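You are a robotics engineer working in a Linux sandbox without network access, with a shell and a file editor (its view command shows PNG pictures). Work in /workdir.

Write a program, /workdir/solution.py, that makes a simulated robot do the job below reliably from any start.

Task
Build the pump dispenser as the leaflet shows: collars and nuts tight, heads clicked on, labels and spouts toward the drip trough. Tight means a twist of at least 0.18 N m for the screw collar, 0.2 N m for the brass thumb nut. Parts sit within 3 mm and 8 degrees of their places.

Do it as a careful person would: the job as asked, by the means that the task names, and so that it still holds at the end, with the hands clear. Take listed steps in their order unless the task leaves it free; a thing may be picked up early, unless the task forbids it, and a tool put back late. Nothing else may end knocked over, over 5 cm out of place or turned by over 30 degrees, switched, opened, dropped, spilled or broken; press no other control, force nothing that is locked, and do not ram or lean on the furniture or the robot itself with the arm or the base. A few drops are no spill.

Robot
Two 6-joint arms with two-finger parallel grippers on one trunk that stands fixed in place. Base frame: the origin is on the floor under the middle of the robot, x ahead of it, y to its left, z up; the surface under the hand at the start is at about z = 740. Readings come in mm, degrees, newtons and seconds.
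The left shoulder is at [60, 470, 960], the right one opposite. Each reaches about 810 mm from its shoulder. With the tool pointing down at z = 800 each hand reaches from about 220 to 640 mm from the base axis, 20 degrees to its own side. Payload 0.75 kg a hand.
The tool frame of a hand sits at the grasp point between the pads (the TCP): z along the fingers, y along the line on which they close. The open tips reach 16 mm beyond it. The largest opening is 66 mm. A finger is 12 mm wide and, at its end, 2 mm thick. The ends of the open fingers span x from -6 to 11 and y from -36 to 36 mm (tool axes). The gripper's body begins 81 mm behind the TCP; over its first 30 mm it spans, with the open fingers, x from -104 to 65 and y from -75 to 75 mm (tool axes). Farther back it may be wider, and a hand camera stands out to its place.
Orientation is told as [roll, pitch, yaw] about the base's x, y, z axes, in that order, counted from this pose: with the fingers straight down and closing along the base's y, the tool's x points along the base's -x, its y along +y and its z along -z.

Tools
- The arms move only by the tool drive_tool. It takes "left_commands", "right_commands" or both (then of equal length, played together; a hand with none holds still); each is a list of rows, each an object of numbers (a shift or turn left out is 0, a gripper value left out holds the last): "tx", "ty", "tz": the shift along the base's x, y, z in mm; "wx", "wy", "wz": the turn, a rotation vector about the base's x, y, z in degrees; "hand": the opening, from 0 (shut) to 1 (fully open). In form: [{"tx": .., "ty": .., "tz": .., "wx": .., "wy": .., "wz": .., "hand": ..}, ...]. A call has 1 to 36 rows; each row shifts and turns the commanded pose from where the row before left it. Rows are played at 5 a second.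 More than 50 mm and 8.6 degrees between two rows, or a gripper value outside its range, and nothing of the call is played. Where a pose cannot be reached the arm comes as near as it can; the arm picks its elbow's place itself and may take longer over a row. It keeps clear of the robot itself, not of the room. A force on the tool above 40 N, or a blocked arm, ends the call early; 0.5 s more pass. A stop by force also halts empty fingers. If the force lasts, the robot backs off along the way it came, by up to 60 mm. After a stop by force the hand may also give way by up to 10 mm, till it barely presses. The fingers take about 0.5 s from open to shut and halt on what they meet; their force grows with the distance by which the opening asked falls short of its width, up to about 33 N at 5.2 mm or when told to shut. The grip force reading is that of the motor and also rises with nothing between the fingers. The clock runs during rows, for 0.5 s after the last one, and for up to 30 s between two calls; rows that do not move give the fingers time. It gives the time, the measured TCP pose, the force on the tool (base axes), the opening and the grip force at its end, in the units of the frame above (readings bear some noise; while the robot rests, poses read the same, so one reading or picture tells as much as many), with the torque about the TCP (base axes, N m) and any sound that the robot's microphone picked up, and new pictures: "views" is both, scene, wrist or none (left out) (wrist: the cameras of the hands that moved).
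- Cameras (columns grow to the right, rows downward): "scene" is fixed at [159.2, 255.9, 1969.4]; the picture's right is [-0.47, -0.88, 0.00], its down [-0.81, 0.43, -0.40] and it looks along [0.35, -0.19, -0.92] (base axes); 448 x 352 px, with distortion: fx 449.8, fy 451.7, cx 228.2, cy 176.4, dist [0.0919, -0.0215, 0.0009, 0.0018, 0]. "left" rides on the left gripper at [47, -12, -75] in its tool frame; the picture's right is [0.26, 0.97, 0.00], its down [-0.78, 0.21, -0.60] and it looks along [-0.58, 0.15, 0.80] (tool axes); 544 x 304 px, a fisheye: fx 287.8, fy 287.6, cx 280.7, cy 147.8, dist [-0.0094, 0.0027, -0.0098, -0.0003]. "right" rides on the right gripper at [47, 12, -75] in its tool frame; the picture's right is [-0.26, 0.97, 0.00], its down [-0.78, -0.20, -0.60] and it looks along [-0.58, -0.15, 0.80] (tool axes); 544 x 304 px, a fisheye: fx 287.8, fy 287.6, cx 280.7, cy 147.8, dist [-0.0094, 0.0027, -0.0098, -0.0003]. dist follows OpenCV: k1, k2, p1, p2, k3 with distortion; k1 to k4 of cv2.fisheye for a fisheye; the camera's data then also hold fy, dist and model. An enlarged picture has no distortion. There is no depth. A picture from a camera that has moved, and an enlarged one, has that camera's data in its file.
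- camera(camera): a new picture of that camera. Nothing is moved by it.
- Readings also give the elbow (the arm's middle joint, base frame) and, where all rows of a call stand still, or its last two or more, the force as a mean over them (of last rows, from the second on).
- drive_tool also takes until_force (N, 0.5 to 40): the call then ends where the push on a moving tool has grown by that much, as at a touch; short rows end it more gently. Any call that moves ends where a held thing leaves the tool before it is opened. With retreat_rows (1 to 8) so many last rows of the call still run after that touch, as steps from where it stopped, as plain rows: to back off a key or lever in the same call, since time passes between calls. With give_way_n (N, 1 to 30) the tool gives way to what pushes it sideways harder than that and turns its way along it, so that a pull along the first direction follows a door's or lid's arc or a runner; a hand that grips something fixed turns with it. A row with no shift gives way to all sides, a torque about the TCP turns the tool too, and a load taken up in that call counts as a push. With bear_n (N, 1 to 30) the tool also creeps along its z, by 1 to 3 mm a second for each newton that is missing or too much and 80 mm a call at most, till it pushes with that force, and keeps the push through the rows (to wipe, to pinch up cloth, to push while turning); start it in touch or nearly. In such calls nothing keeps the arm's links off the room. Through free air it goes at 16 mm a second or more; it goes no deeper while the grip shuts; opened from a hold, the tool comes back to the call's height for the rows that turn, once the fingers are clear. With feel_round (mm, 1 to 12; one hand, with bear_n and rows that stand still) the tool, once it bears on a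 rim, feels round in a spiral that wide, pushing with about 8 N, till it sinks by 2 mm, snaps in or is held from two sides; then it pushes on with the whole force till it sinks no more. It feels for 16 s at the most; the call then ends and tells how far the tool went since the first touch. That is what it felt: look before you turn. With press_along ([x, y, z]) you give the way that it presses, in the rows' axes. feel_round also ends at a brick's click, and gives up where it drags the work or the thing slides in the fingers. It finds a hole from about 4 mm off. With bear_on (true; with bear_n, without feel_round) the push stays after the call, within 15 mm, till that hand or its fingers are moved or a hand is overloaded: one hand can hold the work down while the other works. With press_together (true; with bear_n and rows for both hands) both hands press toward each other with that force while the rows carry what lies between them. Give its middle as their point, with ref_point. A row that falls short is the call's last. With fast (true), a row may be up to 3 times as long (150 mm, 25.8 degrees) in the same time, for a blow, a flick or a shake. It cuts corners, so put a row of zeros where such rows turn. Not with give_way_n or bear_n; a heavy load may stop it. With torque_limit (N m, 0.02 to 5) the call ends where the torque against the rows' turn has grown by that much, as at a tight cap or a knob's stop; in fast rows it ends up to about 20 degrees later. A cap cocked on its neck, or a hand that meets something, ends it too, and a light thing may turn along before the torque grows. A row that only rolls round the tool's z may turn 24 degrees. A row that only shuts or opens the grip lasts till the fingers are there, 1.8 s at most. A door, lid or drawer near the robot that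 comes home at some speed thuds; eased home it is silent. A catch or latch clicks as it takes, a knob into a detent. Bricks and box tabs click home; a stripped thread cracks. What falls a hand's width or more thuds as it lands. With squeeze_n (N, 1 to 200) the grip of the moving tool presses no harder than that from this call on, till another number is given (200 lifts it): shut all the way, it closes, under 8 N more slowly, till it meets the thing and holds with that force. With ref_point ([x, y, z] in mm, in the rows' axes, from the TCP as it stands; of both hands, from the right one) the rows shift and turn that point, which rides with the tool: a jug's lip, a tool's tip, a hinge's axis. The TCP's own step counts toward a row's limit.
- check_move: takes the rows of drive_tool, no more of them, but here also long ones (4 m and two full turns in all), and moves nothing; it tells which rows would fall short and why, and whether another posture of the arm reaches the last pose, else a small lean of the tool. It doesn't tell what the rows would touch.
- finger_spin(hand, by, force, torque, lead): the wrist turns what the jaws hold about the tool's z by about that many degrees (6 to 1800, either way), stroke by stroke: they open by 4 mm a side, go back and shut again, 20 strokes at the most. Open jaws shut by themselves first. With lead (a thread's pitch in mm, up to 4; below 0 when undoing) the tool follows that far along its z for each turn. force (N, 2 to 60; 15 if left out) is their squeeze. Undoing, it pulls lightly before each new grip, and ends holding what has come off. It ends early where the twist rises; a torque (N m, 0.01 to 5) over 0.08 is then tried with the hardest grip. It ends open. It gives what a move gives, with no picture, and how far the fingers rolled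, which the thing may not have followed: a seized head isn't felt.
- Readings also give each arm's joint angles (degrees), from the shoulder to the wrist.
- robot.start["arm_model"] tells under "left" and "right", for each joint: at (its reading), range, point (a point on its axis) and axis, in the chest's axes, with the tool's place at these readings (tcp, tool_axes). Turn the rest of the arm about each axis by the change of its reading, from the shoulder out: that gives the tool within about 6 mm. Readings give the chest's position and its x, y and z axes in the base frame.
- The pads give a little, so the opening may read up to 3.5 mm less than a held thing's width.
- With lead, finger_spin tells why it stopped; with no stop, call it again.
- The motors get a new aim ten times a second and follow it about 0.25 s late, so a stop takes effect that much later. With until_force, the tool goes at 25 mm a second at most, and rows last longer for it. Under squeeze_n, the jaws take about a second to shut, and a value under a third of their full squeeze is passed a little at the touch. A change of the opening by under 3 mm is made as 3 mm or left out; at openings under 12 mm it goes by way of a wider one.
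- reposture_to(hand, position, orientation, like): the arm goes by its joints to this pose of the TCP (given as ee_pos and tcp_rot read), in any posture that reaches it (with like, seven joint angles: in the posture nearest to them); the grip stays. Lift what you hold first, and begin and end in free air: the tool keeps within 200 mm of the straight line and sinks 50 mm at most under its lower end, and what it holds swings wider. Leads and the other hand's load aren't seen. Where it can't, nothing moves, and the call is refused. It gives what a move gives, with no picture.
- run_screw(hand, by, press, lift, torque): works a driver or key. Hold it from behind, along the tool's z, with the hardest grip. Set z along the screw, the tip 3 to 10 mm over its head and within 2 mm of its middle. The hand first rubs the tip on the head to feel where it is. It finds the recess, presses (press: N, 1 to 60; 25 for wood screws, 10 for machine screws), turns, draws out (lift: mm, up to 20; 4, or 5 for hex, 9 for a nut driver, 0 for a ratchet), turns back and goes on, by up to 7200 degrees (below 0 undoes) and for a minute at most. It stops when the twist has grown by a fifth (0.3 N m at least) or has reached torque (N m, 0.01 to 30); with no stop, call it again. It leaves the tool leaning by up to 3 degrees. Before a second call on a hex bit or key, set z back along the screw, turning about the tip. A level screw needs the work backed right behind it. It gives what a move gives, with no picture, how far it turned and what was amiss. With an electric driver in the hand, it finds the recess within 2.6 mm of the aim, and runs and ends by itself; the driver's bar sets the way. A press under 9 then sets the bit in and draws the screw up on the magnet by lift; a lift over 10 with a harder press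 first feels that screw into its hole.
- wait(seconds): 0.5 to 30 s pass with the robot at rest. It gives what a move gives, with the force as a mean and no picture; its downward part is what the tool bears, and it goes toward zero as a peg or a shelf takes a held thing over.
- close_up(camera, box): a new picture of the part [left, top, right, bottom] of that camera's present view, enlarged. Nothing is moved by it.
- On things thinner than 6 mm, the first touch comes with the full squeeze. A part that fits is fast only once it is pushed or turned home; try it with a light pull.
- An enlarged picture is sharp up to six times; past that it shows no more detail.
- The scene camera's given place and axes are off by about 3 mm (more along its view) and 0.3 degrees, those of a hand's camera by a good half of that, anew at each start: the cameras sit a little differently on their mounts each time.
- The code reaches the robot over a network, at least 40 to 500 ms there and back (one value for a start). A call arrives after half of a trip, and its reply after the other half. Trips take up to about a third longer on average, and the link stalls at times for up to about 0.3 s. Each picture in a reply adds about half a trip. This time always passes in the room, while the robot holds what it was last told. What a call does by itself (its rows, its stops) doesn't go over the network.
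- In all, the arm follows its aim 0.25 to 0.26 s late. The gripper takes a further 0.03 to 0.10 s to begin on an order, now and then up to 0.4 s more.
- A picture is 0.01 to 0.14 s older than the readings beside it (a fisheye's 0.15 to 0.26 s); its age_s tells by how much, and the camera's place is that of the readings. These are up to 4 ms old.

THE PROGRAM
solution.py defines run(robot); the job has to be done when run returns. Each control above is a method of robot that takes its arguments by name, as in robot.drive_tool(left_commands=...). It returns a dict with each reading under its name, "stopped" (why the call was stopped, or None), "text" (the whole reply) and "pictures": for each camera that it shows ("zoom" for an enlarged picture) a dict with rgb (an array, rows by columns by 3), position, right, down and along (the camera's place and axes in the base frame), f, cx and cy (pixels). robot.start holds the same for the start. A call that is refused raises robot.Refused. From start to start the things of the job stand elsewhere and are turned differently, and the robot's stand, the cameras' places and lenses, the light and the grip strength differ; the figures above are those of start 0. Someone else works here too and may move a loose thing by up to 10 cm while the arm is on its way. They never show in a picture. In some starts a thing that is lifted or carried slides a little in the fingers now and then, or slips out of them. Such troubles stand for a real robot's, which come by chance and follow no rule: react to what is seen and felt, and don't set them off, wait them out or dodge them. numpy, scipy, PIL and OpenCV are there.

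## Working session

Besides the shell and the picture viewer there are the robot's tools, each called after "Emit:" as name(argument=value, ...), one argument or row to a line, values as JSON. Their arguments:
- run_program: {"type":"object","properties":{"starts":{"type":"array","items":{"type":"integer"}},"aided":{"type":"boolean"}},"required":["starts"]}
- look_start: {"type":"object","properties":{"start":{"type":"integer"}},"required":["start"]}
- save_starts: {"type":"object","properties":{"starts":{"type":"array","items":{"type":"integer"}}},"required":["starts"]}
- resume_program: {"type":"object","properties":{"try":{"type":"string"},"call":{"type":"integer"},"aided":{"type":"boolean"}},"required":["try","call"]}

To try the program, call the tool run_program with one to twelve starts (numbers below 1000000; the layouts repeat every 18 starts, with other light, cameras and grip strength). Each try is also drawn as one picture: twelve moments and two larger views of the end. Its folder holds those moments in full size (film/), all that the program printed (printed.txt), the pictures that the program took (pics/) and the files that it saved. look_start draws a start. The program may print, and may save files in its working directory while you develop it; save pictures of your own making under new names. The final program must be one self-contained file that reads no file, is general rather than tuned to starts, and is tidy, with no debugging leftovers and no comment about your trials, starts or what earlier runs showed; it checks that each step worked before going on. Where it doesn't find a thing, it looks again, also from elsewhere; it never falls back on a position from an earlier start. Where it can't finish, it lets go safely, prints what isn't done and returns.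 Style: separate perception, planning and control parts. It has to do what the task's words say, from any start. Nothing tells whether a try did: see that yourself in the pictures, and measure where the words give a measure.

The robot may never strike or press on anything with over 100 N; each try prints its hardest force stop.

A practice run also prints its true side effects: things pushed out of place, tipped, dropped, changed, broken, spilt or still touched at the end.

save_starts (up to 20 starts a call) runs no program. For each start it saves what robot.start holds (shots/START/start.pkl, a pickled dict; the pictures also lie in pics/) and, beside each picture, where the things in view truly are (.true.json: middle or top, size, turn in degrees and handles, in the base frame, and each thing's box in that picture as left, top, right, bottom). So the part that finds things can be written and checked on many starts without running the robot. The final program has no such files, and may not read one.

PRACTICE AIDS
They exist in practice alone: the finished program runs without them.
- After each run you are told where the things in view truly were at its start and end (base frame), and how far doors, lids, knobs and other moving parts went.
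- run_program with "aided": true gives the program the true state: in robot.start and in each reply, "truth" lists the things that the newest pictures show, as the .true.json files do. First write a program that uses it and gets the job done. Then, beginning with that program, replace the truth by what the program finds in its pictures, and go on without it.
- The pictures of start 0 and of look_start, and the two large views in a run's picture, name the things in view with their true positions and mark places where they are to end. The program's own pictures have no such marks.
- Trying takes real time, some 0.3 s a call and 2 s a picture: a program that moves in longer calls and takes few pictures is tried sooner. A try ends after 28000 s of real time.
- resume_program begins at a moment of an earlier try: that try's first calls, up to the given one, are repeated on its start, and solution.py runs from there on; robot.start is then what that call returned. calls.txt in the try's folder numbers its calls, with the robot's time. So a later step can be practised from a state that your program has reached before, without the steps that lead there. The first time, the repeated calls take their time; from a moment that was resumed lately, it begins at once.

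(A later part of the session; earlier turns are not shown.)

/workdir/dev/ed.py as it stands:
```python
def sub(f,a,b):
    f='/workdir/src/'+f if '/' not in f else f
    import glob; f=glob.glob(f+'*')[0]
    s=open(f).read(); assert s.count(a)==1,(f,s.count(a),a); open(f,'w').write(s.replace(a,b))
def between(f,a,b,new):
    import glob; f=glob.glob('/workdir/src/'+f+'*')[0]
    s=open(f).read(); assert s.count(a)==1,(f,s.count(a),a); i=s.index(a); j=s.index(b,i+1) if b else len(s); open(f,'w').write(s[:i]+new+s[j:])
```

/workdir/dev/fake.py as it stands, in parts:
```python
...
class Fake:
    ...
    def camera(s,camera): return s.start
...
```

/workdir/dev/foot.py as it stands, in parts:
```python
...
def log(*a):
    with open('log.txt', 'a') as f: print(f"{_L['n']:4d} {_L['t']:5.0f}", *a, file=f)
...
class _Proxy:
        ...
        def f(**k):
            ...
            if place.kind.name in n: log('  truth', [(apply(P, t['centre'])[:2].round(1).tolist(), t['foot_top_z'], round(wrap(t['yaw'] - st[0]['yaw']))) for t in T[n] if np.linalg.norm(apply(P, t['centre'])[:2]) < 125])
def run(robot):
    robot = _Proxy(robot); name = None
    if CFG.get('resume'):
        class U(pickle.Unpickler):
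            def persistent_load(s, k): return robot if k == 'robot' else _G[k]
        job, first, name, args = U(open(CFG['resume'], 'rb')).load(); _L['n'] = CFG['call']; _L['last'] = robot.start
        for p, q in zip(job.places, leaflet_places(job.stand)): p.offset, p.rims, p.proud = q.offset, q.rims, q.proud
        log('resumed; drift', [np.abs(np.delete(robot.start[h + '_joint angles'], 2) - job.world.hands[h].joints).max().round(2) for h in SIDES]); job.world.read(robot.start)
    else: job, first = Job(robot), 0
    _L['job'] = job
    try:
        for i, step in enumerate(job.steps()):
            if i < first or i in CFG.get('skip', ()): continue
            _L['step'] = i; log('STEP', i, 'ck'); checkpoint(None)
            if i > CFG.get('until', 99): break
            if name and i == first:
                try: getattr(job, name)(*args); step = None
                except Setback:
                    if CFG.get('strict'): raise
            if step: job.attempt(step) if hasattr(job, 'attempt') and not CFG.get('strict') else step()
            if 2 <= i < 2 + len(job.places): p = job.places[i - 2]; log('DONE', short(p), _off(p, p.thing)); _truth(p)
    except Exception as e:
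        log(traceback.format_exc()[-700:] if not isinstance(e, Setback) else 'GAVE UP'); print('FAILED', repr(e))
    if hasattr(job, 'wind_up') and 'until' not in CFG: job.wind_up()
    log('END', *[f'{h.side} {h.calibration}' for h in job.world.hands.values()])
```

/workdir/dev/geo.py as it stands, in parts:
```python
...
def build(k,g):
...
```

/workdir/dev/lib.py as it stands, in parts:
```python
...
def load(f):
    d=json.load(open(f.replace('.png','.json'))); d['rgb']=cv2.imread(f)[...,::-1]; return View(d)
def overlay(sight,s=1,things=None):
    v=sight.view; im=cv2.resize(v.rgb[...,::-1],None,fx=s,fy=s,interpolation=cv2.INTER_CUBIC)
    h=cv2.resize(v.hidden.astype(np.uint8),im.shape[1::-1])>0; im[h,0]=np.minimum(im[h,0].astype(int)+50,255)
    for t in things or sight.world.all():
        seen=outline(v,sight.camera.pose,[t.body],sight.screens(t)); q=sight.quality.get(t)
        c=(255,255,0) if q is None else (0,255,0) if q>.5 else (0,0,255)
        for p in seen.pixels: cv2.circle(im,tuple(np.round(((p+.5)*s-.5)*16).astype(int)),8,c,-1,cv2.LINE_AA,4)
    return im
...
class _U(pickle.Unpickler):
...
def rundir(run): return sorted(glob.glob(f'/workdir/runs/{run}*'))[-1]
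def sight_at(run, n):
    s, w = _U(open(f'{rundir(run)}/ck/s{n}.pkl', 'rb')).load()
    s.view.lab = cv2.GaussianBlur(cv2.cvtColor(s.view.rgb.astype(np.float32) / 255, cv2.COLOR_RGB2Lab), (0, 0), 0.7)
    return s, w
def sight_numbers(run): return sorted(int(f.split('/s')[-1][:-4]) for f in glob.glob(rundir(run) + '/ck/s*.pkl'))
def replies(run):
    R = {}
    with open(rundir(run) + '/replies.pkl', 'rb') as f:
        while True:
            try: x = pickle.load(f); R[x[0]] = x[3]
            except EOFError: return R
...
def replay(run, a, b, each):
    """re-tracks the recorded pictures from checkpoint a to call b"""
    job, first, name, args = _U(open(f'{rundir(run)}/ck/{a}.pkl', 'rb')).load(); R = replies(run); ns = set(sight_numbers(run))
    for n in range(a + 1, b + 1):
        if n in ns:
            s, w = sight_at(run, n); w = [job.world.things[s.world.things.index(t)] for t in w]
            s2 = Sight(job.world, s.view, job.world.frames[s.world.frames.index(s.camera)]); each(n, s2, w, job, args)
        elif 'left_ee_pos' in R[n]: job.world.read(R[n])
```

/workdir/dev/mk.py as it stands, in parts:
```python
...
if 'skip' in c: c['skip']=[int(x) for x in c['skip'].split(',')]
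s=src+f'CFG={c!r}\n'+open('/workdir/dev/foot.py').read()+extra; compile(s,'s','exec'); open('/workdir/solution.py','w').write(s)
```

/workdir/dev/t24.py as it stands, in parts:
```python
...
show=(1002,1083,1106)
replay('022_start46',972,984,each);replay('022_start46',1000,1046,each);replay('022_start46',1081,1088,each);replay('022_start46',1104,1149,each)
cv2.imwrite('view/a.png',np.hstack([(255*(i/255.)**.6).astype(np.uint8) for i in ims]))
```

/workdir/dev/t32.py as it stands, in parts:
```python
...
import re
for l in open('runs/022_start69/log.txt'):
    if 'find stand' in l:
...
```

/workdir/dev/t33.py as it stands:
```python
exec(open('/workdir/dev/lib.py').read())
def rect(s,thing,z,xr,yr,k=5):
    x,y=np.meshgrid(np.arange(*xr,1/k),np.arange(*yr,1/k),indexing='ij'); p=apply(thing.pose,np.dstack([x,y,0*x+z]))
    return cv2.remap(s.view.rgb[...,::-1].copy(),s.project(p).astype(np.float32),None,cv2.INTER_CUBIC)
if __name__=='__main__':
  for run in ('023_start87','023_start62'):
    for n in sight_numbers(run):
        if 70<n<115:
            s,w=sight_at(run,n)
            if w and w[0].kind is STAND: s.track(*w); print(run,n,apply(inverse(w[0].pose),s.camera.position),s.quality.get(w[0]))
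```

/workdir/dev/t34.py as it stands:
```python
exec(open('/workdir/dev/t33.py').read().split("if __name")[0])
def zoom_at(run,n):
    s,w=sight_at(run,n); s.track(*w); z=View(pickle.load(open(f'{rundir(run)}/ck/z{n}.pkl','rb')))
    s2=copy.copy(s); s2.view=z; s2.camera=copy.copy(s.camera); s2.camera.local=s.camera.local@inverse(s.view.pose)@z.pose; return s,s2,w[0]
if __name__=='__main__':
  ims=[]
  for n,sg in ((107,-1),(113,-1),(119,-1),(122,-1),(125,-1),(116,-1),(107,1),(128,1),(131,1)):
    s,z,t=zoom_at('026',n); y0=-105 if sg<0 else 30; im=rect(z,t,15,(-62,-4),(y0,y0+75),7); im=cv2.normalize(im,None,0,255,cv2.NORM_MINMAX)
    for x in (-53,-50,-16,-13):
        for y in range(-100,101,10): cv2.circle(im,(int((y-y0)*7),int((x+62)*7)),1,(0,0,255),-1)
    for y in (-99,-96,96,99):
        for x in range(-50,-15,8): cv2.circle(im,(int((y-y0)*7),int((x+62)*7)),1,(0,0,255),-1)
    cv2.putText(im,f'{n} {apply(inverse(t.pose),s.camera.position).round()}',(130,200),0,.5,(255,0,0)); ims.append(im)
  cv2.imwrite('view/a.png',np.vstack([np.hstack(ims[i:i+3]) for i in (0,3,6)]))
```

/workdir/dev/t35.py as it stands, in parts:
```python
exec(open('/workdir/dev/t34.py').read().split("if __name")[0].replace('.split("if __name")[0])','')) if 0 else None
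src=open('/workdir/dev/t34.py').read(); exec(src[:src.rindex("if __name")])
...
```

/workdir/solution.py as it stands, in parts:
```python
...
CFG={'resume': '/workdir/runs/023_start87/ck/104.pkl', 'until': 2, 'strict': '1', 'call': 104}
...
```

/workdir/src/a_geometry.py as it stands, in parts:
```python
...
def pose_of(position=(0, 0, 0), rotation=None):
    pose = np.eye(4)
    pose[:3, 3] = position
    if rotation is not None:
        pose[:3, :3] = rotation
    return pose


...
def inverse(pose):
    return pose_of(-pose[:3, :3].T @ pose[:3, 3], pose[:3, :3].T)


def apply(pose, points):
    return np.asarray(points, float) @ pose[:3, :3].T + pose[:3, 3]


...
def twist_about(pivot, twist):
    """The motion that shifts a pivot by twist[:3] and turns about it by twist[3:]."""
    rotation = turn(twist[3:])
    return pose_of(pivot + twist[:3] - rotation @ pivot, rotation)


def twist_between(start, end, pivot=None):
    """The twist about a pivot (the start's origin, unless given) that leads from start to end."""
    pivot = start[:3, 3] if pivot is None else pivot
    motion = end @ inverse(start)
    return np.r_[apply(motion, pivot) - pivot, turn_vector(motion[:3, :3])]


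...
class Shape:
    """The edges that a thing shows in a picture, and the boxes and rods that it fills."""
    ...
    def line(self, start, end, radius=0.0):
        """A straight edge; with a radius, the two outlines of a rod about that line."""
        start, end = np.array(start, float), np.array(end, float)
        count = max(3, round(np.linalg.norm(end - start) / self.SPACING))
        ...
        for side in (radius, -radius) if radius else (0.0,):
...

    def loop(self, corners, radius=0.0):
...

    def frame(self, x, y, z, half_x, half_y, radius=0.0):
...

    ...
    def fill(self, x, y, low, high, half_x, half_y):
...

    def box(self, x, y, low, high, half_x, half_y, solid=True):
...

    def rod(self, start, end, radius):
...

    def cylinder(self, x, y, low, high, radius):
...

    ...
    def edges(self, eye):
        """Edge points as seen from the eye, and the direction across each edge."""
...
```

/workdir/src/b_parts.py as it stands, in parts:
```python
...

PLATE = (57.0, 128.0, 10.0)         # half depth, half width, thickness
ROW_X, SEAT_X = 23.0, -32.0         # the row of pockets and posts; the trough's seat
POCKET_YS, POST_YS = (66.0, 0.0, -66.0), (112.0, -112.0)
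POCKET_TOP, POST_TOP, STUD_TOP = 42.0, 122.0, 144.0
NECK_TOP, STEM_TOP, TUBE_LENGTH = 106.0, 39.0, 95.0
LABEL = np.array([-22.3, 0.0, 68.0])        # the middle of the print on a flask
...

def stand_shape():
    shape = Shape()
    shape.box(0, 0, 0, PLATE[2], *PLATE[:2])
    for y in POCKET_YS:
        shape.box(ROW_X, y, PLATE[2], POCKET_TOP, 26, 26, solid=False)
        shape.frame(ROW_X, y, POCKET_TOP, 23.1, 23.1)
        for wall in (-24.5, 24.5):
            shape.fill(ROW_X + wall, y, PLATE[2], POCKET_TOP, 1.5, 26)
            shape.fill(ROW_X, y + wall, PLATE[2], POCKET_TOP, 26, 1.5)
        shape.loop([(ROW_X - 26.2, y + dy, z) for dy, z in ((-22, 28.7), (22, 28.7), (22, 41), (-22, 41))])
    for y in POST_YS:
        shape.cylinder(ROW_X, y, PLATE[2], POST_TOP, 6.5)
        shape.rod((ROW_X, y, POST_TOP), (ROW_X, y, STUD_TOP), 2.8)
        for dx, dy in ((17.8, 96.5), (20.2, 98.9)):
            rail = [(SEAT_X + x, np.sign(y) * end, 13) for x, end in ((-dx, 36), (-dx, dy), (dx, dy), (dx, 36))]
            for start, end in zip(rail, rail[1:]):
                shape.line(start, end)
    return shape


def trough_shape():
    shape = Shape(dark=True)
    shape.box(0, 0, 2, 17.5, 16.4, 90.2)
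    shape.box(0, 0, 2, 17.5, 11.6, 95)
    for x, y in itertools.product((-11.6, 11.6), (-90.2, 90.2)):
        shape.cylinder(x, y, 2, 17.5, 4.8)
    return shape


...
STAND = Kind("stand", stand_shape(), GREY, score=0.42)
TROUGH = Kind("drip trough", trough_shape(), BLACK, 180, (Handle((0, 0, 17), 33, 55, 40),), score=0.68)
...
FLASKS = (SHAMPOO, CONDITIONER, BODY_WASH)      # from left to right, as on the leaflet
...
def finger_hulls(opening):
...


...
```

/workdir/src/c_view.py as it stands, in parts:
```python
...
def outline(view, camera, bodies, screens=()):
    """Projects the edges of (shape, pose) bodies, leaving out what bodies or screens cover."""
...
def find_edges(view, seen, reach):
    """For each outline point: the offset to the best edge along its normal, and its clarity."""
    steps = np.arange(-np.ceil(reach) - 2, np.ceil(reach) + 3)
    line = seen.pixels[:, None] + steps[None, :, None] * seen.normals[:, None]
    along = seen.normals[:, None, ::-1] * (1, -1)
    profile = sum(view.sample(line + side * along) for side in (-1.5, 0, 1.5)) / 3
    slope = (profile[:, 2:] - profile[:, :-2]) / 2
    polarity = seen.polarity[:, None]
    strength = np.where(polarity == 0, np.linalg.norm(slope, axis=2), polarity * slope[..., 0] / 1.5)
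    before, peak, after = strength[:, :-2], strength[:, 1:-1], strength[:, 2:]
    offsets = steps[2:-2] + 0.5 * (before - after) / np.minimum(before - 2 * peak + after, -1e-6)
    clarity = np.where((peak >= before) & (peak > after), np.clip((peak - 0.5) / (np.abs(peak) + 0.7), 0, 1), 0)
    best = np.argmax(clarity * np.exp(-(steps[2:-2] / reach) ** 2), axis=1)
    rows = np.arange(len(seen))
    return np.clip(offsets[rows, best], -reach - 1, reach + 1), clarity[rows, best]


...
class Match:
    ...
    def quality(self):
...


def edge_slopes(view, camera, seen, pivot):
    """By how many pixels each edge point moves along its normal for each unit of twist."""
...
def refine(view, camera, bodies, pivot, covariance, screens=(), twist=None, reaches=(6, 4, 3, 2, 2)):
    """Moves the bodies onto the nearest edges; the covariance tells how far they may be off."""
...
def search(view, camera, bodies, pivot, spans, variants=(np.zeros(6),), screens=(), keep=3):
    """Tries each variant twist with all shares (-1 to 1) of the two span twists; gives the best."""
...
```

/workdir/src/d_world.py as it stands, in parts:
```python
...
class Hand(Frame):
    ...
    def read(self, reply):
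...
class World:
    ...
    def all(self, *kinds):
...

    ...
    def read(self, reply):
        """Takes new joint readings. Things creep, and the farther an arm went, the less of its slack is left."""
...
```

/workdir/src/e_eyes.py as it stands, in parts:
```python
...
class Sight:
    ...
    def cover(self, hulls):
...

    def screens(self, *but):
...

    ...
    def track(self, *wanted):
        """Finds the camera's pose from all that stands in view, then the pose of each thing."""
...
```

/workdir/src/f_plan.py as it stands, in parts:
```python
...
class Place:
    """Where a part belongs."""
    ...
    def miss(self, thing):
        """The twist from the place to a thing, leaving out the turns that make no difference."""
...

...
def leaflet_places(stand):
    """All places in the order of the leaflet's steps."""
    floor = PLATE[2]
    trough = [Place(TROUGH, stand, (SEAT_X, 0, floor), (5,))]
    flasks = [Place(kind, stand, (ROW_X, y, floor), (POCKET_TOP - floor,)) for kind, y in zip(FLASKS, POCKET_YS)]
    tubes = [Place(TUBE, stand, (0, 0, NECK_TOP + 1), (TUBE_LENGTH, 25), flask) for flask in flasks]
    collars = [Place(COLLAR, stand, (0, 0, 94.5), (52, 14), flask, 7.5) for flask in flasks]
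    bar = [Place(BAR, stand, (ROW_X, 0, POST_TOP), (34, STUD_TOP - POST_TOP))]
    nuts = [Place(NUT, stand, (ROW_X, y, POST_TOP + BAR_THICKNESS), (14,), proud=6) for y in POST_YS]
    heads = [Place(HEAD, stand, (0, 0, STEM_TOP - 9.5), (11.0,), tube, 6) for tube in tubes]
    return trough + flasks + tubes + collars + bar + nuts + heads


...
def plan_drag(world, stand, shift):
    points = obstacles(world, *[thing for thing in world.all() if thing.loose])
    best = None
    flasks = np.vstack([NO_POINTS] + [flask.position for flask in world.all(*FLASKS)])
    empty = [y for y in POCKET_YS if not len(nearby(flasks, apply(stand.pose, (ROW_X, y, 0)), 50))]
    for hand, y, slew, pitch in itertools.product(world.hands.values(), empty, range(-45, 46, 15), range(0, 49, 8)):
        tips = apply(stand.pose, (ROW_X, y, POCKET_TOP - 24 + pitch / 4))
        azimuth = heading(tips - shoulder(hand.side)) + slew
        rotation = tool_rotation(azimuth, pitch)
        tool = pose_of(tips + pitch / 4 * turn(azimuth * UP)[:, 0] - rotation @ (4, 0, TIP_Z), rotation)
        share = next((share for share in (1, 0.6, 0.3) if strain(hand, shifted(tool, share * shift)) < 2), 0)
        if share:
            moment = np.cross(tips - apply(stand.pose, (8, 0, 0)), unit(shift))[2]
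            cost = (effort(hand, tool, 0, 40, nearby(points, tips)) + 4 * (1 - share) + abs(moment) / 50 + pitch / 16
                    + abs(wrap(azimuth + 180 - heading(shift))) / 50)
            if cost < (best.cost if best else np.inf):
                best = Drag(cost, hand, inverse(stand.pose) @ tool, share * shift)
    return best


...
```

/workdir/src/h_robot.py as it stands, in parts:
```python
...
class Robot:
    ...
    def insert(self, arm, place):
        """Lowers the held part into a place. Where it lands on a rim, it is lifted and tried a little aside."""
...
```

View /workdir/view/a.png

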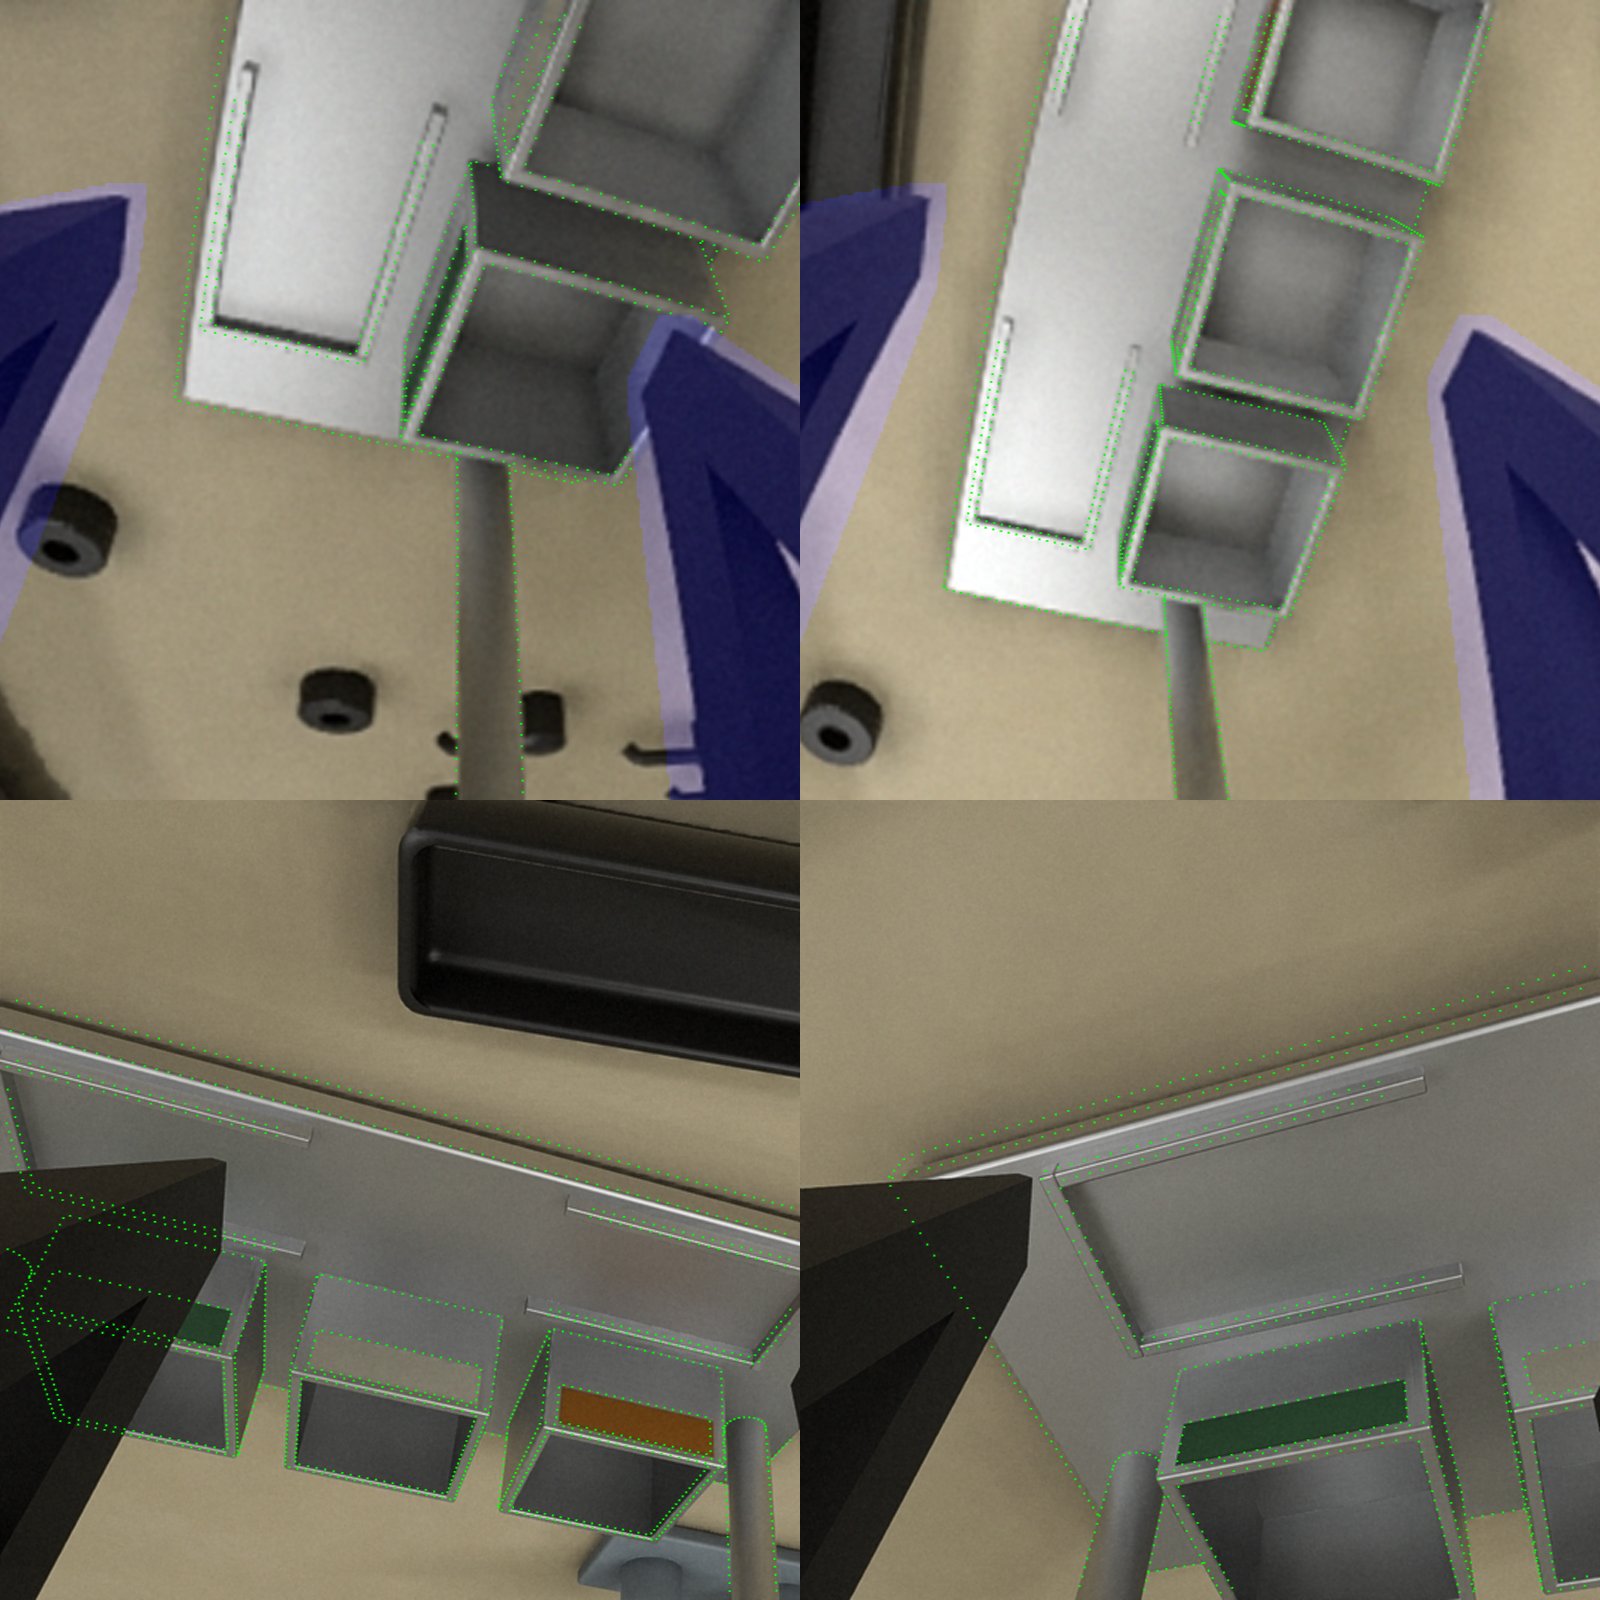

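```bash
cd /workdir && cat > dev/cal.py <<'E'
src=open('/workdir/dev/t34.py').read(); exec(src[:src.rindex("if __name")])
def calibrate(build,P,views,rounds=(3,2,2,1.5,1.5),pose_sd=(3,3,3,2,2,2)):
    names=list(P); x=np.array([P[k] for k in names],float); x0=x.copy(); poses=[t.pose for _,t in views]; N=len(x)
    for reach in rounds:
        sh=build(**dict(zip(names,x))); dsh=[]
        for i in range(N):
            for e in (1e-3,-1e-3):
                s2=build(**dict(zip(names,x+e*np.eye(N)[i])))
                if len(s2.points)==len(sh.points): dsh.append((s2,e)); break
        H=np.diag(np.r_[np.full(N,.3),np.tile(1/np.square(pose_sd),len(views))]); g=np.zeros(len(H)); g[:N]=.3*(x0-x); Q=[]
        for v,(sights,t) in enumerate(views):
            for s in sights:
                cam=s.camera.pose; seen=outline(s.view,cam,[(sh,poses[v])],s.screens(t))
                if len(seen)<10: continue
                r=reach*(1 if s.view.fisheye else 1.6); off,cl=find_edges(s.view,seen,r); sl=edge_slopes(s.view,cam,seen,poses[v][:3,3]); eye=apply(inverse(poses[v]),cam[:3,3]); p0=sh.edges(eye)[0]
                A=np.zeros((len(seen),len(H))); A[:,N+6*v:N+6*v+6]=sl
                for i,(s2,e) in enumerate(dsh): A[:,i]=np.sum((((s2.edges(eye)[0]-p0)[seen.index]/e)@poses[v][:3,:3].T)*sl[:,:3],1)
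                w=cl/(1+(off/(.6*r))**2)**2; H+=A.T@(w[:,None]*A); g+=A.T@(w*off); Q.append(np.mean(np.minimum(2*cl,1)*np.exp(-(off/1.2)**2)))
        d=np.linalg.solve(H,g); x+=d[:N]; poses=[twist_about(p[:3,3],d[N+6*v:N+6*v+6])@p for v,p in enumerate(poses)]; print(round(np.mean(Q),3),end=' ')
    sd=np.sqrt(np.diag(np.linalg.inv(H))); print('\n'+', '.join(f'{k}={v:.1f}({s:.1f})' for k,v,s in zip(names,x,sd))); return dict(zip(names,x)),poses
def pair(n):
    s,z,t=zoom_at('026',n); z.view.hidden=cv2.dilate(z.cover([apply(s.camera.parent.pose,h) for h in finger_hulls(66)]),np.ones((21,21)))>0; return [s,z],t
def stand(front,back,side,low,top,po,pi,ptop,py,pr,posty,postx,posttop,sr,stop,seat,sx,sy,rw,rz,gap,ty,t0,t1):
    shape=Shape(); shape.box((front+back)/2,0,low,top,(back-front)/2,side)
    for y in (py,0,-py):
        shape.box(ROW_X,y,10,ptop,po,po,solid=False); shape.frame(ROW_X,y,ptop,pi,pi)
        for wall in (-1,1): shape.fill(ROW_X+wall*(po+pi)/2,y,10,ptop,(po-pi)/2,po); shape.fill(ROW_X,y+wall*(po+pi)/2,10,ptop,po,(po-pi)/2)
        shape.loop([(ROW_X-po-.2,y+dy,z) for dy,z in ((-ty,t0),(ty,t0),(ty,t1),(-ty,t1))])
    for y in (posty,-posty):
        shape.cylinder(postx,y,10,posttop,pr); shape.rod((postx,y,posttop),(postx,y,stop),sr)
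        for dx,dy,z in ((sx,sy,rz),(sx+rw,sy+rw,rz),(sx,sy,10),(sx+rw,sy+rw,10)):
            rail=[(seat+x,np.sign(y)*end,z) for x,end in ((-dx,gap),(-dx,dy),(dx,dy),(dx,gap))]
            for a,b in zip(rail,rail[1:]): shape.line(a,b)
        for i in (-1,1): shape.fill(seat+i*(sx+rw/2),np.sign(y)*(gap+sy)/2,9,rz,rw/2,(sy-gap)/2)
        shape.fill(seat,np.sign(y)*(sy+rw/2),9,rz,sx+rw,rw/2)
    return shape
if __name__=='__main__':
    V=[pair(n) for n in (107,110,113,116,119,122,125,128,131)]
    P=dict(front=-55.5,back=57,side=128,low=2.5,top=9.7,po=26,pi=23.1,ptop=42,py=66,pr=6.5,posty=112,postx=23,posttop=122,sr=2.8,stop=144,seat=-31.3,sx=17.8,sy=96.3,rw=2.5,rz=15,gap=30,ty=22,t0=28.7,t1=41)
    P1,_=calibrate(stand,P,V,(3,3,2,2,2,1.5,1.5,1.5))
    calibrate(stand,P1,[(s[:1],t) for s,t in V],(3,3,2,2,2,2,1.5,1.5))
    calibrate(stand,P1,[(s[1:],t) for s,t in V],(3,3,2,2,2,1.5,1.5,1))
E
python dev/cal.py
```

```text
0.527 0.623 0.66 0.673 0.679 0.688 0.693 0.699 
front=-54.3(0.3), back=58.1(0.1), side=127.5(0.5), low=2.3(0.1), top=9.3(0.1), po=25.8(0.1), pi=23.1(0.1), ptop=43.4(0.1), py=66.0(0.2), pr=6.4(0.0), posty=112.0(0.4), postx=23.1(0.0), posttop=122.2(0.4), sr=2.9(0.1), stop=144.0(1.8), seat=-31.0(0.2), sx=18.0(0.1), sy=96.1(0.4), rw=2.0(0.0), rz=15.4(0.0), gap=30.0(1.8), ty=22.0(0.1), t0=29.8(0.1), t1=41.8(0.1)
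0.587 0.706 0.771 0.813 0.84 0.827 0.824 0.824 
front=-53.9(0.3), back=57.9(0.2), side=127.2(0.5), low=1.7(0.2), top=10.1(0.1), po=25.9(0.1), pi=23.1(0.1), ptop=42.8(0.2), py=66.3(0.2), pr=6.4(0.0), posty=112.5(0.4), postx=23.3(0.1), posttop=122.4(0.4), sr=2.9(0.1), stop=144.0(1.8), seat=-30.2(0.2), sx=19.1(0.1), sy=96.7(0.4), rw=0.0(0.0), rz=14.2(0.1), gap=30.0(1.8), ty=22.0(0.1), t0=29.5(0.1), t1=42.3(0.2)
0.455 0.594 0.645 0.668 0.678 0.69 0.695 0.7 
front=-53.9(0.3), back=58.8(0.2), side=127.1(0.5), low=1.7(0.1), top=10.1(0.1), po=25.7(0.1), pi=23.1(0.1), ptop=43.8(0.1), py=65.9(0.3), pr=6.5(0.0), posty=112.0(0.4), postx=23.3(0.1), posttop=122.2(1.8), sr=2.9(1.8), stop=144.0(1.8), seat=-30.9(0.2), sx=17.9(0.1), sy=96.2(0.4), rw=2.0(0.0), rz=15.1(0.1), gap=30.0(1.8), ty=22.0(0.1), t0=29.7(0.1), t1=43.5(0.1)
```

```bash
cd /workdir && cat > dev/t36.py <<'E'
src=open('/workdir/dev/cal.py').read(); exec(src[:src.rindex("if __name")])
V=[pair(n) for n in (107,110,113,116,119,122,125,128,131)]
P=dict(front=-54,back=60,side=127.8,low=2,top=10,po=26,pi=23.1,ptop=44,py=66,pr=6.5,posty=112,postx=23,posttop=122,sr=2.9,stop=144,seat=-31,sx=17.8,sy=96.3,rw=2.3,rz=15,gap=30,ty=22,t0=30,t1=43.5)
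P1,poses=calibrate(stand,P,V,(3,3,2,2,2,1.5,1.5,1.5,1))
for (ss,t),p in zip(V,poses): t.local=p
P2,ref=calibrate(stand,P1,[(s[1:],t) for s,t in V],(2,1.5,1.5,1,1))
calibrate(stand,P1,[(s[:1],t) for s,t in V],(2,2,2,2,2))
def model(ptop=43.5,rails=((0,15),(0,10)),top=9.7,t1=43,po=25.9,pi=23.1,hx=56.8):
    shape=Shape(); shape.box(3,0,2,top,hx,127.7)
    for y in POCKET_YS:
        shape.box(ROW_X,y,10,ptop,po,po,solid=False); shape.frame(ROW_X,y,ptop,pi,pi)
        for wall in (-24.5,24.5): shape.fill(ROW_X+wall,y,10,ptop,1.4,25.9); shape.fill(ROW_X,y+wall,10,ptop,25.9,1.4)
        shape.loop([(ROW_X-26.1,y+dy,z) for dy,z in ((-22,29.7),(22,29.7),(22,t1),(-22,t1))])
    for y in POST_YS:
        shape.cylinder(23,y,10,122,6.45); shape.rod((23,y,122),(23,y,144),2.9)
        for w,z in rails:
            dx,dy=17.8+w,96.3+w; rail=[(-31+x,np.sign(y)*end,z) for x,end in ((-dx,30),(-dx,dy),(dx,dy),(dx,30))]
            for a,b in zip(rail,rail[1:]): shape.line(a,b)
        for i in (-19,19): shape.fill(-31+i,np.sign(y)*63,9,15,1.2,33)
        shape.fill(-31,np.sign(y)*97.5,9,15,20.2,1.2)
    return shape
K=np.array([(-31,90,15),(-31,-90,15),(23,66,44),(23,-66,44),(23,112,144),(23,-112,144)])
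for name,sh in (('old',STAND.shape),('new',model()),('43',model(43,t1=42.5)),('44',model(44,t1=43.5)),('norail',model(rails=())),('top',model(rails=((0,15),))),('all',model(rails=((0,15),(0,10),(2.4,15),(2.4,10)))),('3',model(rails=((0,15),(0,10),(2.4,15))))):
    E=[];Q=[]; rng=np.random.default_rng(0)
    for (ss,t),p in zip(V,poses):
      for k in range(4):
        s=ss[0]; f=refine(s.view,s.camera.pose,[(sh,p)],p[:3,3],np.diag([9,9,9,1,1,1.]),s.screens(t),rng.normal(size=6)*(.7,.7,.7,.2,.2,.2),(4,3,2)); Q.append(f.quality); E.append(apply(inverse(p)@f.motion@p,K)-K)
    E=np.array(E); print(name,np.mean(Q).round(2),[np.sqrt((E[:,i:i+2]**2).mean((0,1))) for i in (0,2,4)])
E
python dev/t36.py
```

```text
0.479 0.573 0.614 0.631 0.645 0.65 0.652 0.653 0.651 
front=-54.0(0.3), back=58.8(0.2), side=127.4(0.5), low=1.8(0.1), top=10.1(0.1), po=25.7(0.1), pi=23.2(0.1), ptop=44.1(0.1), py=66.0(0.2), pr=6.5(0.0), posty=112.2(0.4), postx=23.1(0.1), posttop=122.5(0.4), sr=2.9(0.1), stop=144.0(1.8), seat=-31.0(0.2), sx=17.9(0.1), sy=96.4(0.4), rw=2.1(0.0), rz=15.2(0.1), gap=30.0(1.8), ty=22.0(0.1), t0=29.7(0.1), t1=43.6(0.1)
0.688 0.698 0.7 0.706 0.711 
front=-54.0(0.3), back=58.8(0.2), side=127.3(0.5), low=1.7(0.1), top=10.0(0.1), po=25.7(0.1), pi=23.2(0.1), ptop=44.0(0.1), py=66.0(0.3), pr=6.5(0.0), posty=112.2(0.4), postx=23.2(0.1), posttop=122.5(1.8), sr=2.9(1.8), stop=144.0(1.8), seat=-31.0(0.2), sx=17.9(0.1), sy=96.3(0.4), rw=2.2(0.0), rz=15.2(0.1), gap=30.0(1.8), ty=22.0(0.1), t0=29.6(0.1), t1=43.5(0.1)
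0.622 0.722 0.766 0.816 0.845 
front=-53.8(0.3), back=58.1(0.2), side=127.3(0.6), low=2.3(0.7), top=10.6(0.7), po=25.9(0.1), pi=23.1(0.1), ptop=43.5(0.6), py=66.3(0.3), pr=6.4(0.0), posty=112.6(0.5), postx=23.4(0.1), posttop=123.0(0.6), sr=2.9(0.1), stop=144.0(1.8), seat=-30.2(0.2), sx=19.1(0.1), sy=96.8(0.4), rw=0.0(0.0), rz=14.7(0.7), gap=30.0(1.8), ty=22.1(0.1), t0=30.1(0.6), t1=43.0(0.6)
old 0.68 [array([0.9 , 0.45, 1.94]), array([0.8 , 0.39, 1.61]), array([2.36, 0.96, 1.75])]
new 0.75 [array([0.83, 0.57, 1.48]), array([0.7 , 0.39, 1.3 ]), array([1.12, 0.4 , 1.4 ])]
43 0.75 [array([0.82, 0.61, 1.92]), array([0.69, 0.38, 1.66]), array([1.18, 0.59, 1.8 ])]
44 0.74 [array([0.81, 0.53, 1.09]), array([0.65, 0.38, 1.04]), array([1.08, 0.31, 1.1 ])]
norail 0.78 [array([0.78, 0.7 , 2.15]), array([0.54, 0.45, 1.83]), array([1.08, 0.61, 1.99])]
top 0.77 [array([0.88, 0.68, 2.05]), array([0.72, 0.45, 1.79]), array([1.1 , 0.55, 1.93])]
all 0.71 [array([0.9 , 0.45, 1.02]), array([0.78, 0.32, 0.82]), array([1.18, 0.38, 0.91])]
3 0.72 [array([0.85, 0.44, 1.01]), array([0.73, 0.32, 0.82]), array([1.17, 0.38, 0.91])]
```

```bash
cd /workdir && python - <<'E'
import sys; sys.path.insert(0,'dev')
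from ed import *
between('b','PLATE = (','NECK_TOP, STEM_TOP','''PLATE_TOP, RAIL_TOP, POCKET_TOP, POST_TOP, STUD_TOP = 10.0, 15.0, 44.0, 122.0, 144.0
ROW_X, SEAT_X = 20.0, -34.0         # the row of pockets and posts; the trough's seat
POCKET_YS, POST_YS = (66.0, 0.0, -66.0), (112.0, -112.0)
''')
between('b','def stand_shape','def trough_shape','''def stand_shape():
    shape = Shape()
    shape.box(-0.4, 0, 2, PLATE_TOP, 56.5, 127.5)
    for y in POCKET_YS:
        shape.box(ROW_X, y, PLATE_TOP, POCKET_TOP, 25.8, 25.8, solid=False)
        shape.frame(ROW_X, y, POCKET_TOP, 23.1, 23.1)
        for wall in (-24.5, 24.5):
            shape.fill(ROW_X + wall, y, PLATE_TOP, POCKET_TOP, 1.3, 25.8)
            shape.fill(ROW_X, y + wall, PLATE_TOP, POCKET_TOP, 25.8, 1.3)
        shape.loop([(ROW_X - 26, y + dy, z) for dy, z in ((-22, 29.7), (22, 29.7), (22, 43.5), (-22, 43.5))])
    for y, side in zip(POST_YS, (1, -1)):
        shape.cylinder(ROW_X, y, PLATE_TOP, POST_TOP, 6.5)
        shape.rod((ROW_X, y, POST_TOP), (ROW_X, y, STUD_TOP), 2.9)
        rail = [(SEAT_X + x, side * end) for x, end in ((-17.8, 30), (-17.8, 96.3), (17.8, 96.3), (17.8, 30))]
        for z, (start, end) in itertools.product((PLATE_TOP, RAIL_TOP), zip(rail, rail[1:])):
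            shape.line((*start, z), (*end, z))
        for x, middle, half_x, half_y in ((-19, 63, 1.2, 33), (19, 63, 1.2, 33), (0, 97.5, 20.2, 1.2)):
            shape.fill(SEAT_X + x, side * middle, PLATE_TOP - 1, RAIL_TOP, half_x, half_y)
    return shape


''')
sub('f','''    floor = PLATE[2]
    trough = [Place(TROUGH, stand, (SEAT_X, 0, floor), (5,))]
    flasks = [Place(kind, stand, (ROW_X, y, floor), (POCKET_TOP - floor,)) for kind, y in zip(FLASKS, POCKET_YS)]
''','''    trough = [Place(TROUGH, stand, (SEAT_X, 0, PLATE_TOP), (RAIL_TOP - PLATE_TOP,))]
    flasks = [Place(kind, stand, (ROW_X, y, PLATE_TOP), (POCKET_TOP - PLATE_TOP,))
              for kind, y in zip(FLASKS, POCKET_YS)]
''')
sub('f','apply(stand.pose, (8, 0, 0))','apply(stand.pose, (5, 0, 0))')
E
grep -n 'PLATE\b' src/* dev/foot.py dev/fake.py
cat > dev/t37.py <<'E'
src=open('/workdir/dev/cal.py').read(); exec(src[:src.rindex("if __name")])
_sa=sight_at
def sight_at(r,n):
    s,w=_sa(r,n); st=s.world.all(STAND)[0]; st.local=st.local@pose_of((3,0,0)); return s,w
V=[pair(n) for n in (110,134,137,140,143,146)]; V[0]=(V[0][0],V[0][0][0].world.all(TROUGH)[0])
def trough(lo,hi,bx,by,tx,ty,r):
    sh=Shape(dark=True); sh.box(0,0,lo,hi,tx,ty-r); sh.box(0,0,lo,hi,tx-r,ty)
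    for x,y in itertools.product((r-tx,tx-r),(r-ty,ty-r)): sh.cylinder(x,y,lo,hi,r)
    return sh
P,poses=calibrate(trough,dict(lo=2,hi=17.5,bx=0,by=0,tx=16.4,ty=95,r=4.8),V,(3,3,2,2,2,1.5),(1,1,.7,.3,.3,.3))
ims=[]
for ((s,z),t),p in zip(V,poses):
    print(twist_between(t.pose,p)); t.local=p; t.kind=replace(TROUGH,shape=trough(**P)); z.view.hidden[:]=0; im=overlay(z,1,[t]); ims.append((255*(im/255.)**.6).astype(np.uint8))
cv2.imwrite('view/a.png',np.vstack([np.hstack(ims[:3]),np.hstack(ims[3:])]))
E
python dev/t37.py
```

```text
0.593 0.757 0.775 0.776 0.78 0.788 
lo=3.7(0.6), hi=16.8(0.5), bx=0.0(1.8), by=0.0(1.8), tx=16.6(0.1), ty=95.9(0.3), r=6.4(0.2)
[ 1.43  0.46 -1.79  0.77  0.28  0.65]
[ 0.58  0.18  0.87 -0.1  -0.78  0.01]
[ 0.27  0.33 -0.17 -0.19  0.03 -0.05]
[ 0.29 -0.58  0.52 -0.02 -0.18  0.05]
[-0.32 -0.46  0.34  0.03  0.32  0.19]
[ 1.08 -0.29  0.94 -0.42 -0.21  0.43]
```

View /workdir/view/a.png

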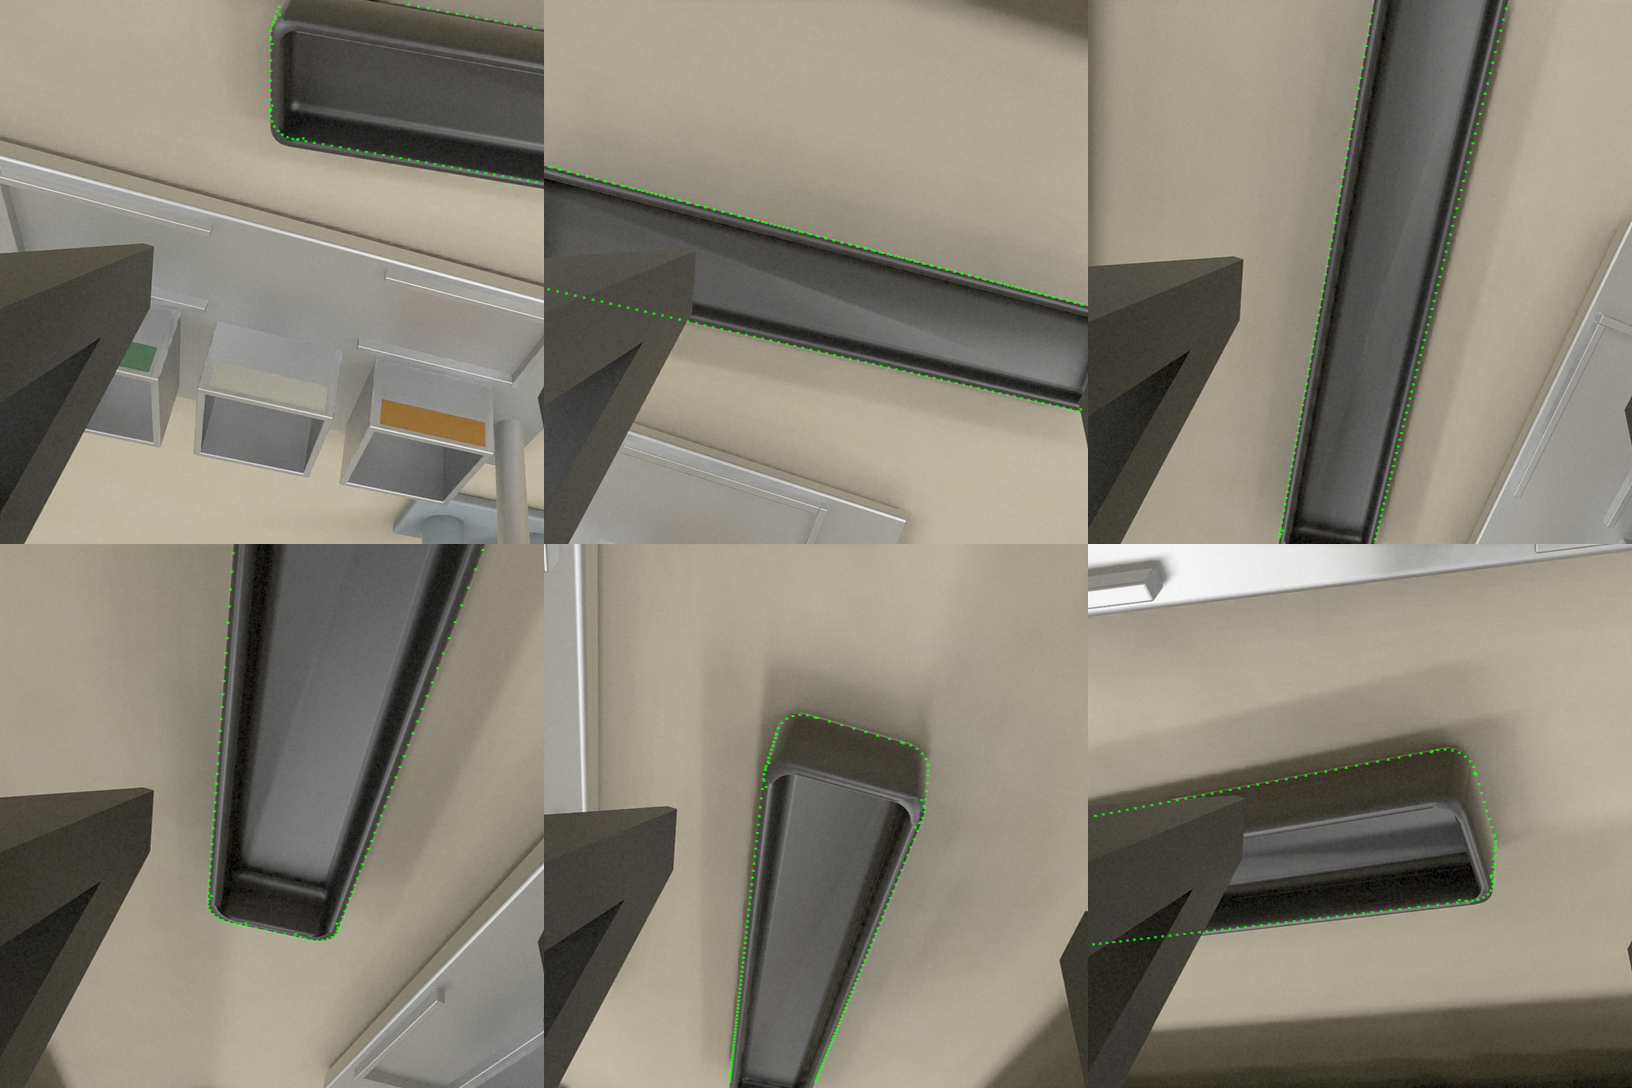

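```bash
cd /workdir && python - <<'E'
import sys; sys.path.insert(0,'dev')
from ed import *
sub('/workdir/dev/lib.py','''    s, w = _U(open(f'{rundir(run)}/ck/s{n}.pkl', 'rb')).load()
''','''    s, w = _U(open(f'{rundir(run)}/ck/s{n}.pkl', 'rb')).load(); migrate(s.world, run)
''')
sub('/workdir/dev/lib.py','''.load(); R = replies(run); ns = set(sight_numbers(run))
''','''.load(); R = replies(run); ns = set(sight_numbers(run)); migrate(job.world, run)
    for p, q in zip(job.places, leaflet_places(job.stand)): p.offset, p.rims, p.proud = q.offset, q.rims, q.proud
''')
M='''def migrate(world, run):
    if int(run[:3]) > 26: return
    st = [t for t in world.things if t.kind is STAND][0]; st.local = st.local @ pose_of((3, 0, 0))
    for t in world.things:
        if t.parent is st: t.local = pose_of((-3, 0, 0)) @ t.local
        if t.handle and not hasattr(t.handle, 'release'): t.handle = t.kind.handles[0]
'''
sub('/workdir/dev/lib.py','def sight_at(',M+'def sight_at(')
sub('/workdir/dev/foot.py','def run(robot):',M+'def run(robot):')
sub('/workdir/dev/foot.py',"        for p, q in zip(job.places","        migrate(job.world, CFG['resume'].split('/')[3])\n        for t in job.world.things:\n            if t.handle: t.handle = min(t.kind.handles, key=lambda h: np.abs(np.subtract(h.point, t.handle.point)).sum())\n        for p, q in zip(job.places")
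E
cat > dev/t38.py <<'E'
exec(open('/workdir/dev/lib.py').read())
def each(n,s,w,job,args):
    s.track(*w); p=job.places[0]; t=job.world.all(TROUGH)[0]; print(n,p.miss(t).round(1),[round(s.quality.get(x,0),2) for x in w[:2]])
import re
for run in ('022_start46','022_start69','023_start87'):
    L=open(f'runs/{run}/log.txt').read(); a=int(re.search(r'(\d+) +\d+ INSERT troug',L)[1]); b=int(re.search(r'(\d+) +\d+ FINISH troug',L)[1]); print(run); replay(run,a,b,each)
E
python dev/t38.py; python - <<'E'
import sys; sys.path.insert(0,'dev')
from ed import *
sub('c','''    best = np.argmax(clarity''','''    clarity *= np.where(polarity == 0, 1, np.minimum(2 * peak / np.maximum(strength.max(1, keepdims=True), 0.5), 1) ** 2)
    best = np.argmax(clarity''')
E
python dev/t38.py; sed -i '/^_sa=/,+2d' dev/t37.py; python dev/t37.py
```

```text
022_start46
86 [ 1.2  1.2 44.9 -0.7 -0.3 -0.3] [np.float64(0.81), np.float64(0.84)]
88 [-0.8 -1.6  8.7 -0.6 -0.3 -0.1] [np.float64(0.92), np.float64(0.81)]
90 [-0.3 -1.2 10.8 -0.2 -0.3  0.6] [np.float64(0.86), np.float64(0.81)]
92 [-1.7 -0.2 11.1  0.1  0.  -0.1] [np.float64(0.94), np.float64(0.81)]
022_start69
115 [ 1.   0.1 44.   0.2  0.4 -0.3] [np.float64(0.81), np.float64(0.8)]
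117 [-2.  -0.4  9.8  0.1 -0.2  0.4] [np.float64(0.94), np.float64(0.79)]
119 [-1.7 -0.2  9.   0.1  0.   0.4] [np.float64(0.94), np.float64(0.8)]
023_start87
117 [-0.1 -0.5 43.6 -0.  -0.5 -0.4] [np.float64(0.82), np.float64(0.83)]
119 [-0.3  0.3 10.2 -0.1 -0.4  0.1] [np.float64(0.92), np.float64(0.82)]
121 [-1.7  0.2  9.6 -0.2 -0.1  0.4] [np.float64(0.94), np.float64(0.82)]
123 [-1.   1.3 10.3  0.5  0.1  0. ] [np.float64(0.93), np.float64(0.82)]
022_start46
86 [ 1.2  1.2 44.9 -0.7 -0.3 -0.3] [np.float64(0.8), np.float64(0.84)]
88 [-0.8 -1.6  8.6 -0.6 -0.3 -0.1] [np.float64(0.92), np.float64(0.81)]
90 [-0.3 -1.2 10.8 -0.2 -0.3  0.6] [np.float64(0.86), np.float64(0.8)]
92 [-1.7 -0.2 11.1  0.1  0.  -0.1] [np.float64(0.94), np.float64(0.81)]
022_start69
115 [ 1.   0.1 44.   0.2  0.4 -0.3] [np.float64(0.81), np.float64(0.8)]
117 [-2.  -0.4  9.8  0.1 -0.2  0.4] [np.float64(0.94), np.float64(0.79)]
119 [-1.7 -0.2  9.   0.1  0.   0.4] [np.float64(0.94), np.float64(0.8)]
023_start87
117 [-0.1 -0.6 43.7  0.  -0.5 -0.4] [np.float64(0.82), np.float64(0.83)]
119 [-0.3  0.3 10.2 -0.1 -0.4  0.1] [np.float64(0.92), np.float64(0.82)]
121 [-1.7  0.2  9.6 -0.1 -0.   0.4] [np.float64(0.94), np.float64(0.82)]
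123 [-1.   1.2 10.3  0.5  0.1  0. ] [np.float64(0.93), np.float64(0.82)]
0.587 0.745 0.768 0.772 0.775 0.786 
lo=3.7(0.6), hi=16.8(0.5), bx=0.0(1.8), by=0.0(1.8), tx=16.6(0.1), ty=95.9(0.3), r=6.5(0.2)
[ 1.47  0.49 -1.76  0.73  0.28  0.65]
[ 0.58  0.21  0.86 -0.11 -0.78  0.01]
[ 0.27  0.31 -0.19 -0.18  0.03 -0.05]
[ 0.3  -0.58  0.52 -0.02 -0.19  0.05]
[-0.31 -0.45  0.35  0.03  0.29  0.19]
[ 1.1  -0.32  0.97 -0.43 -0.18  0.44]
```

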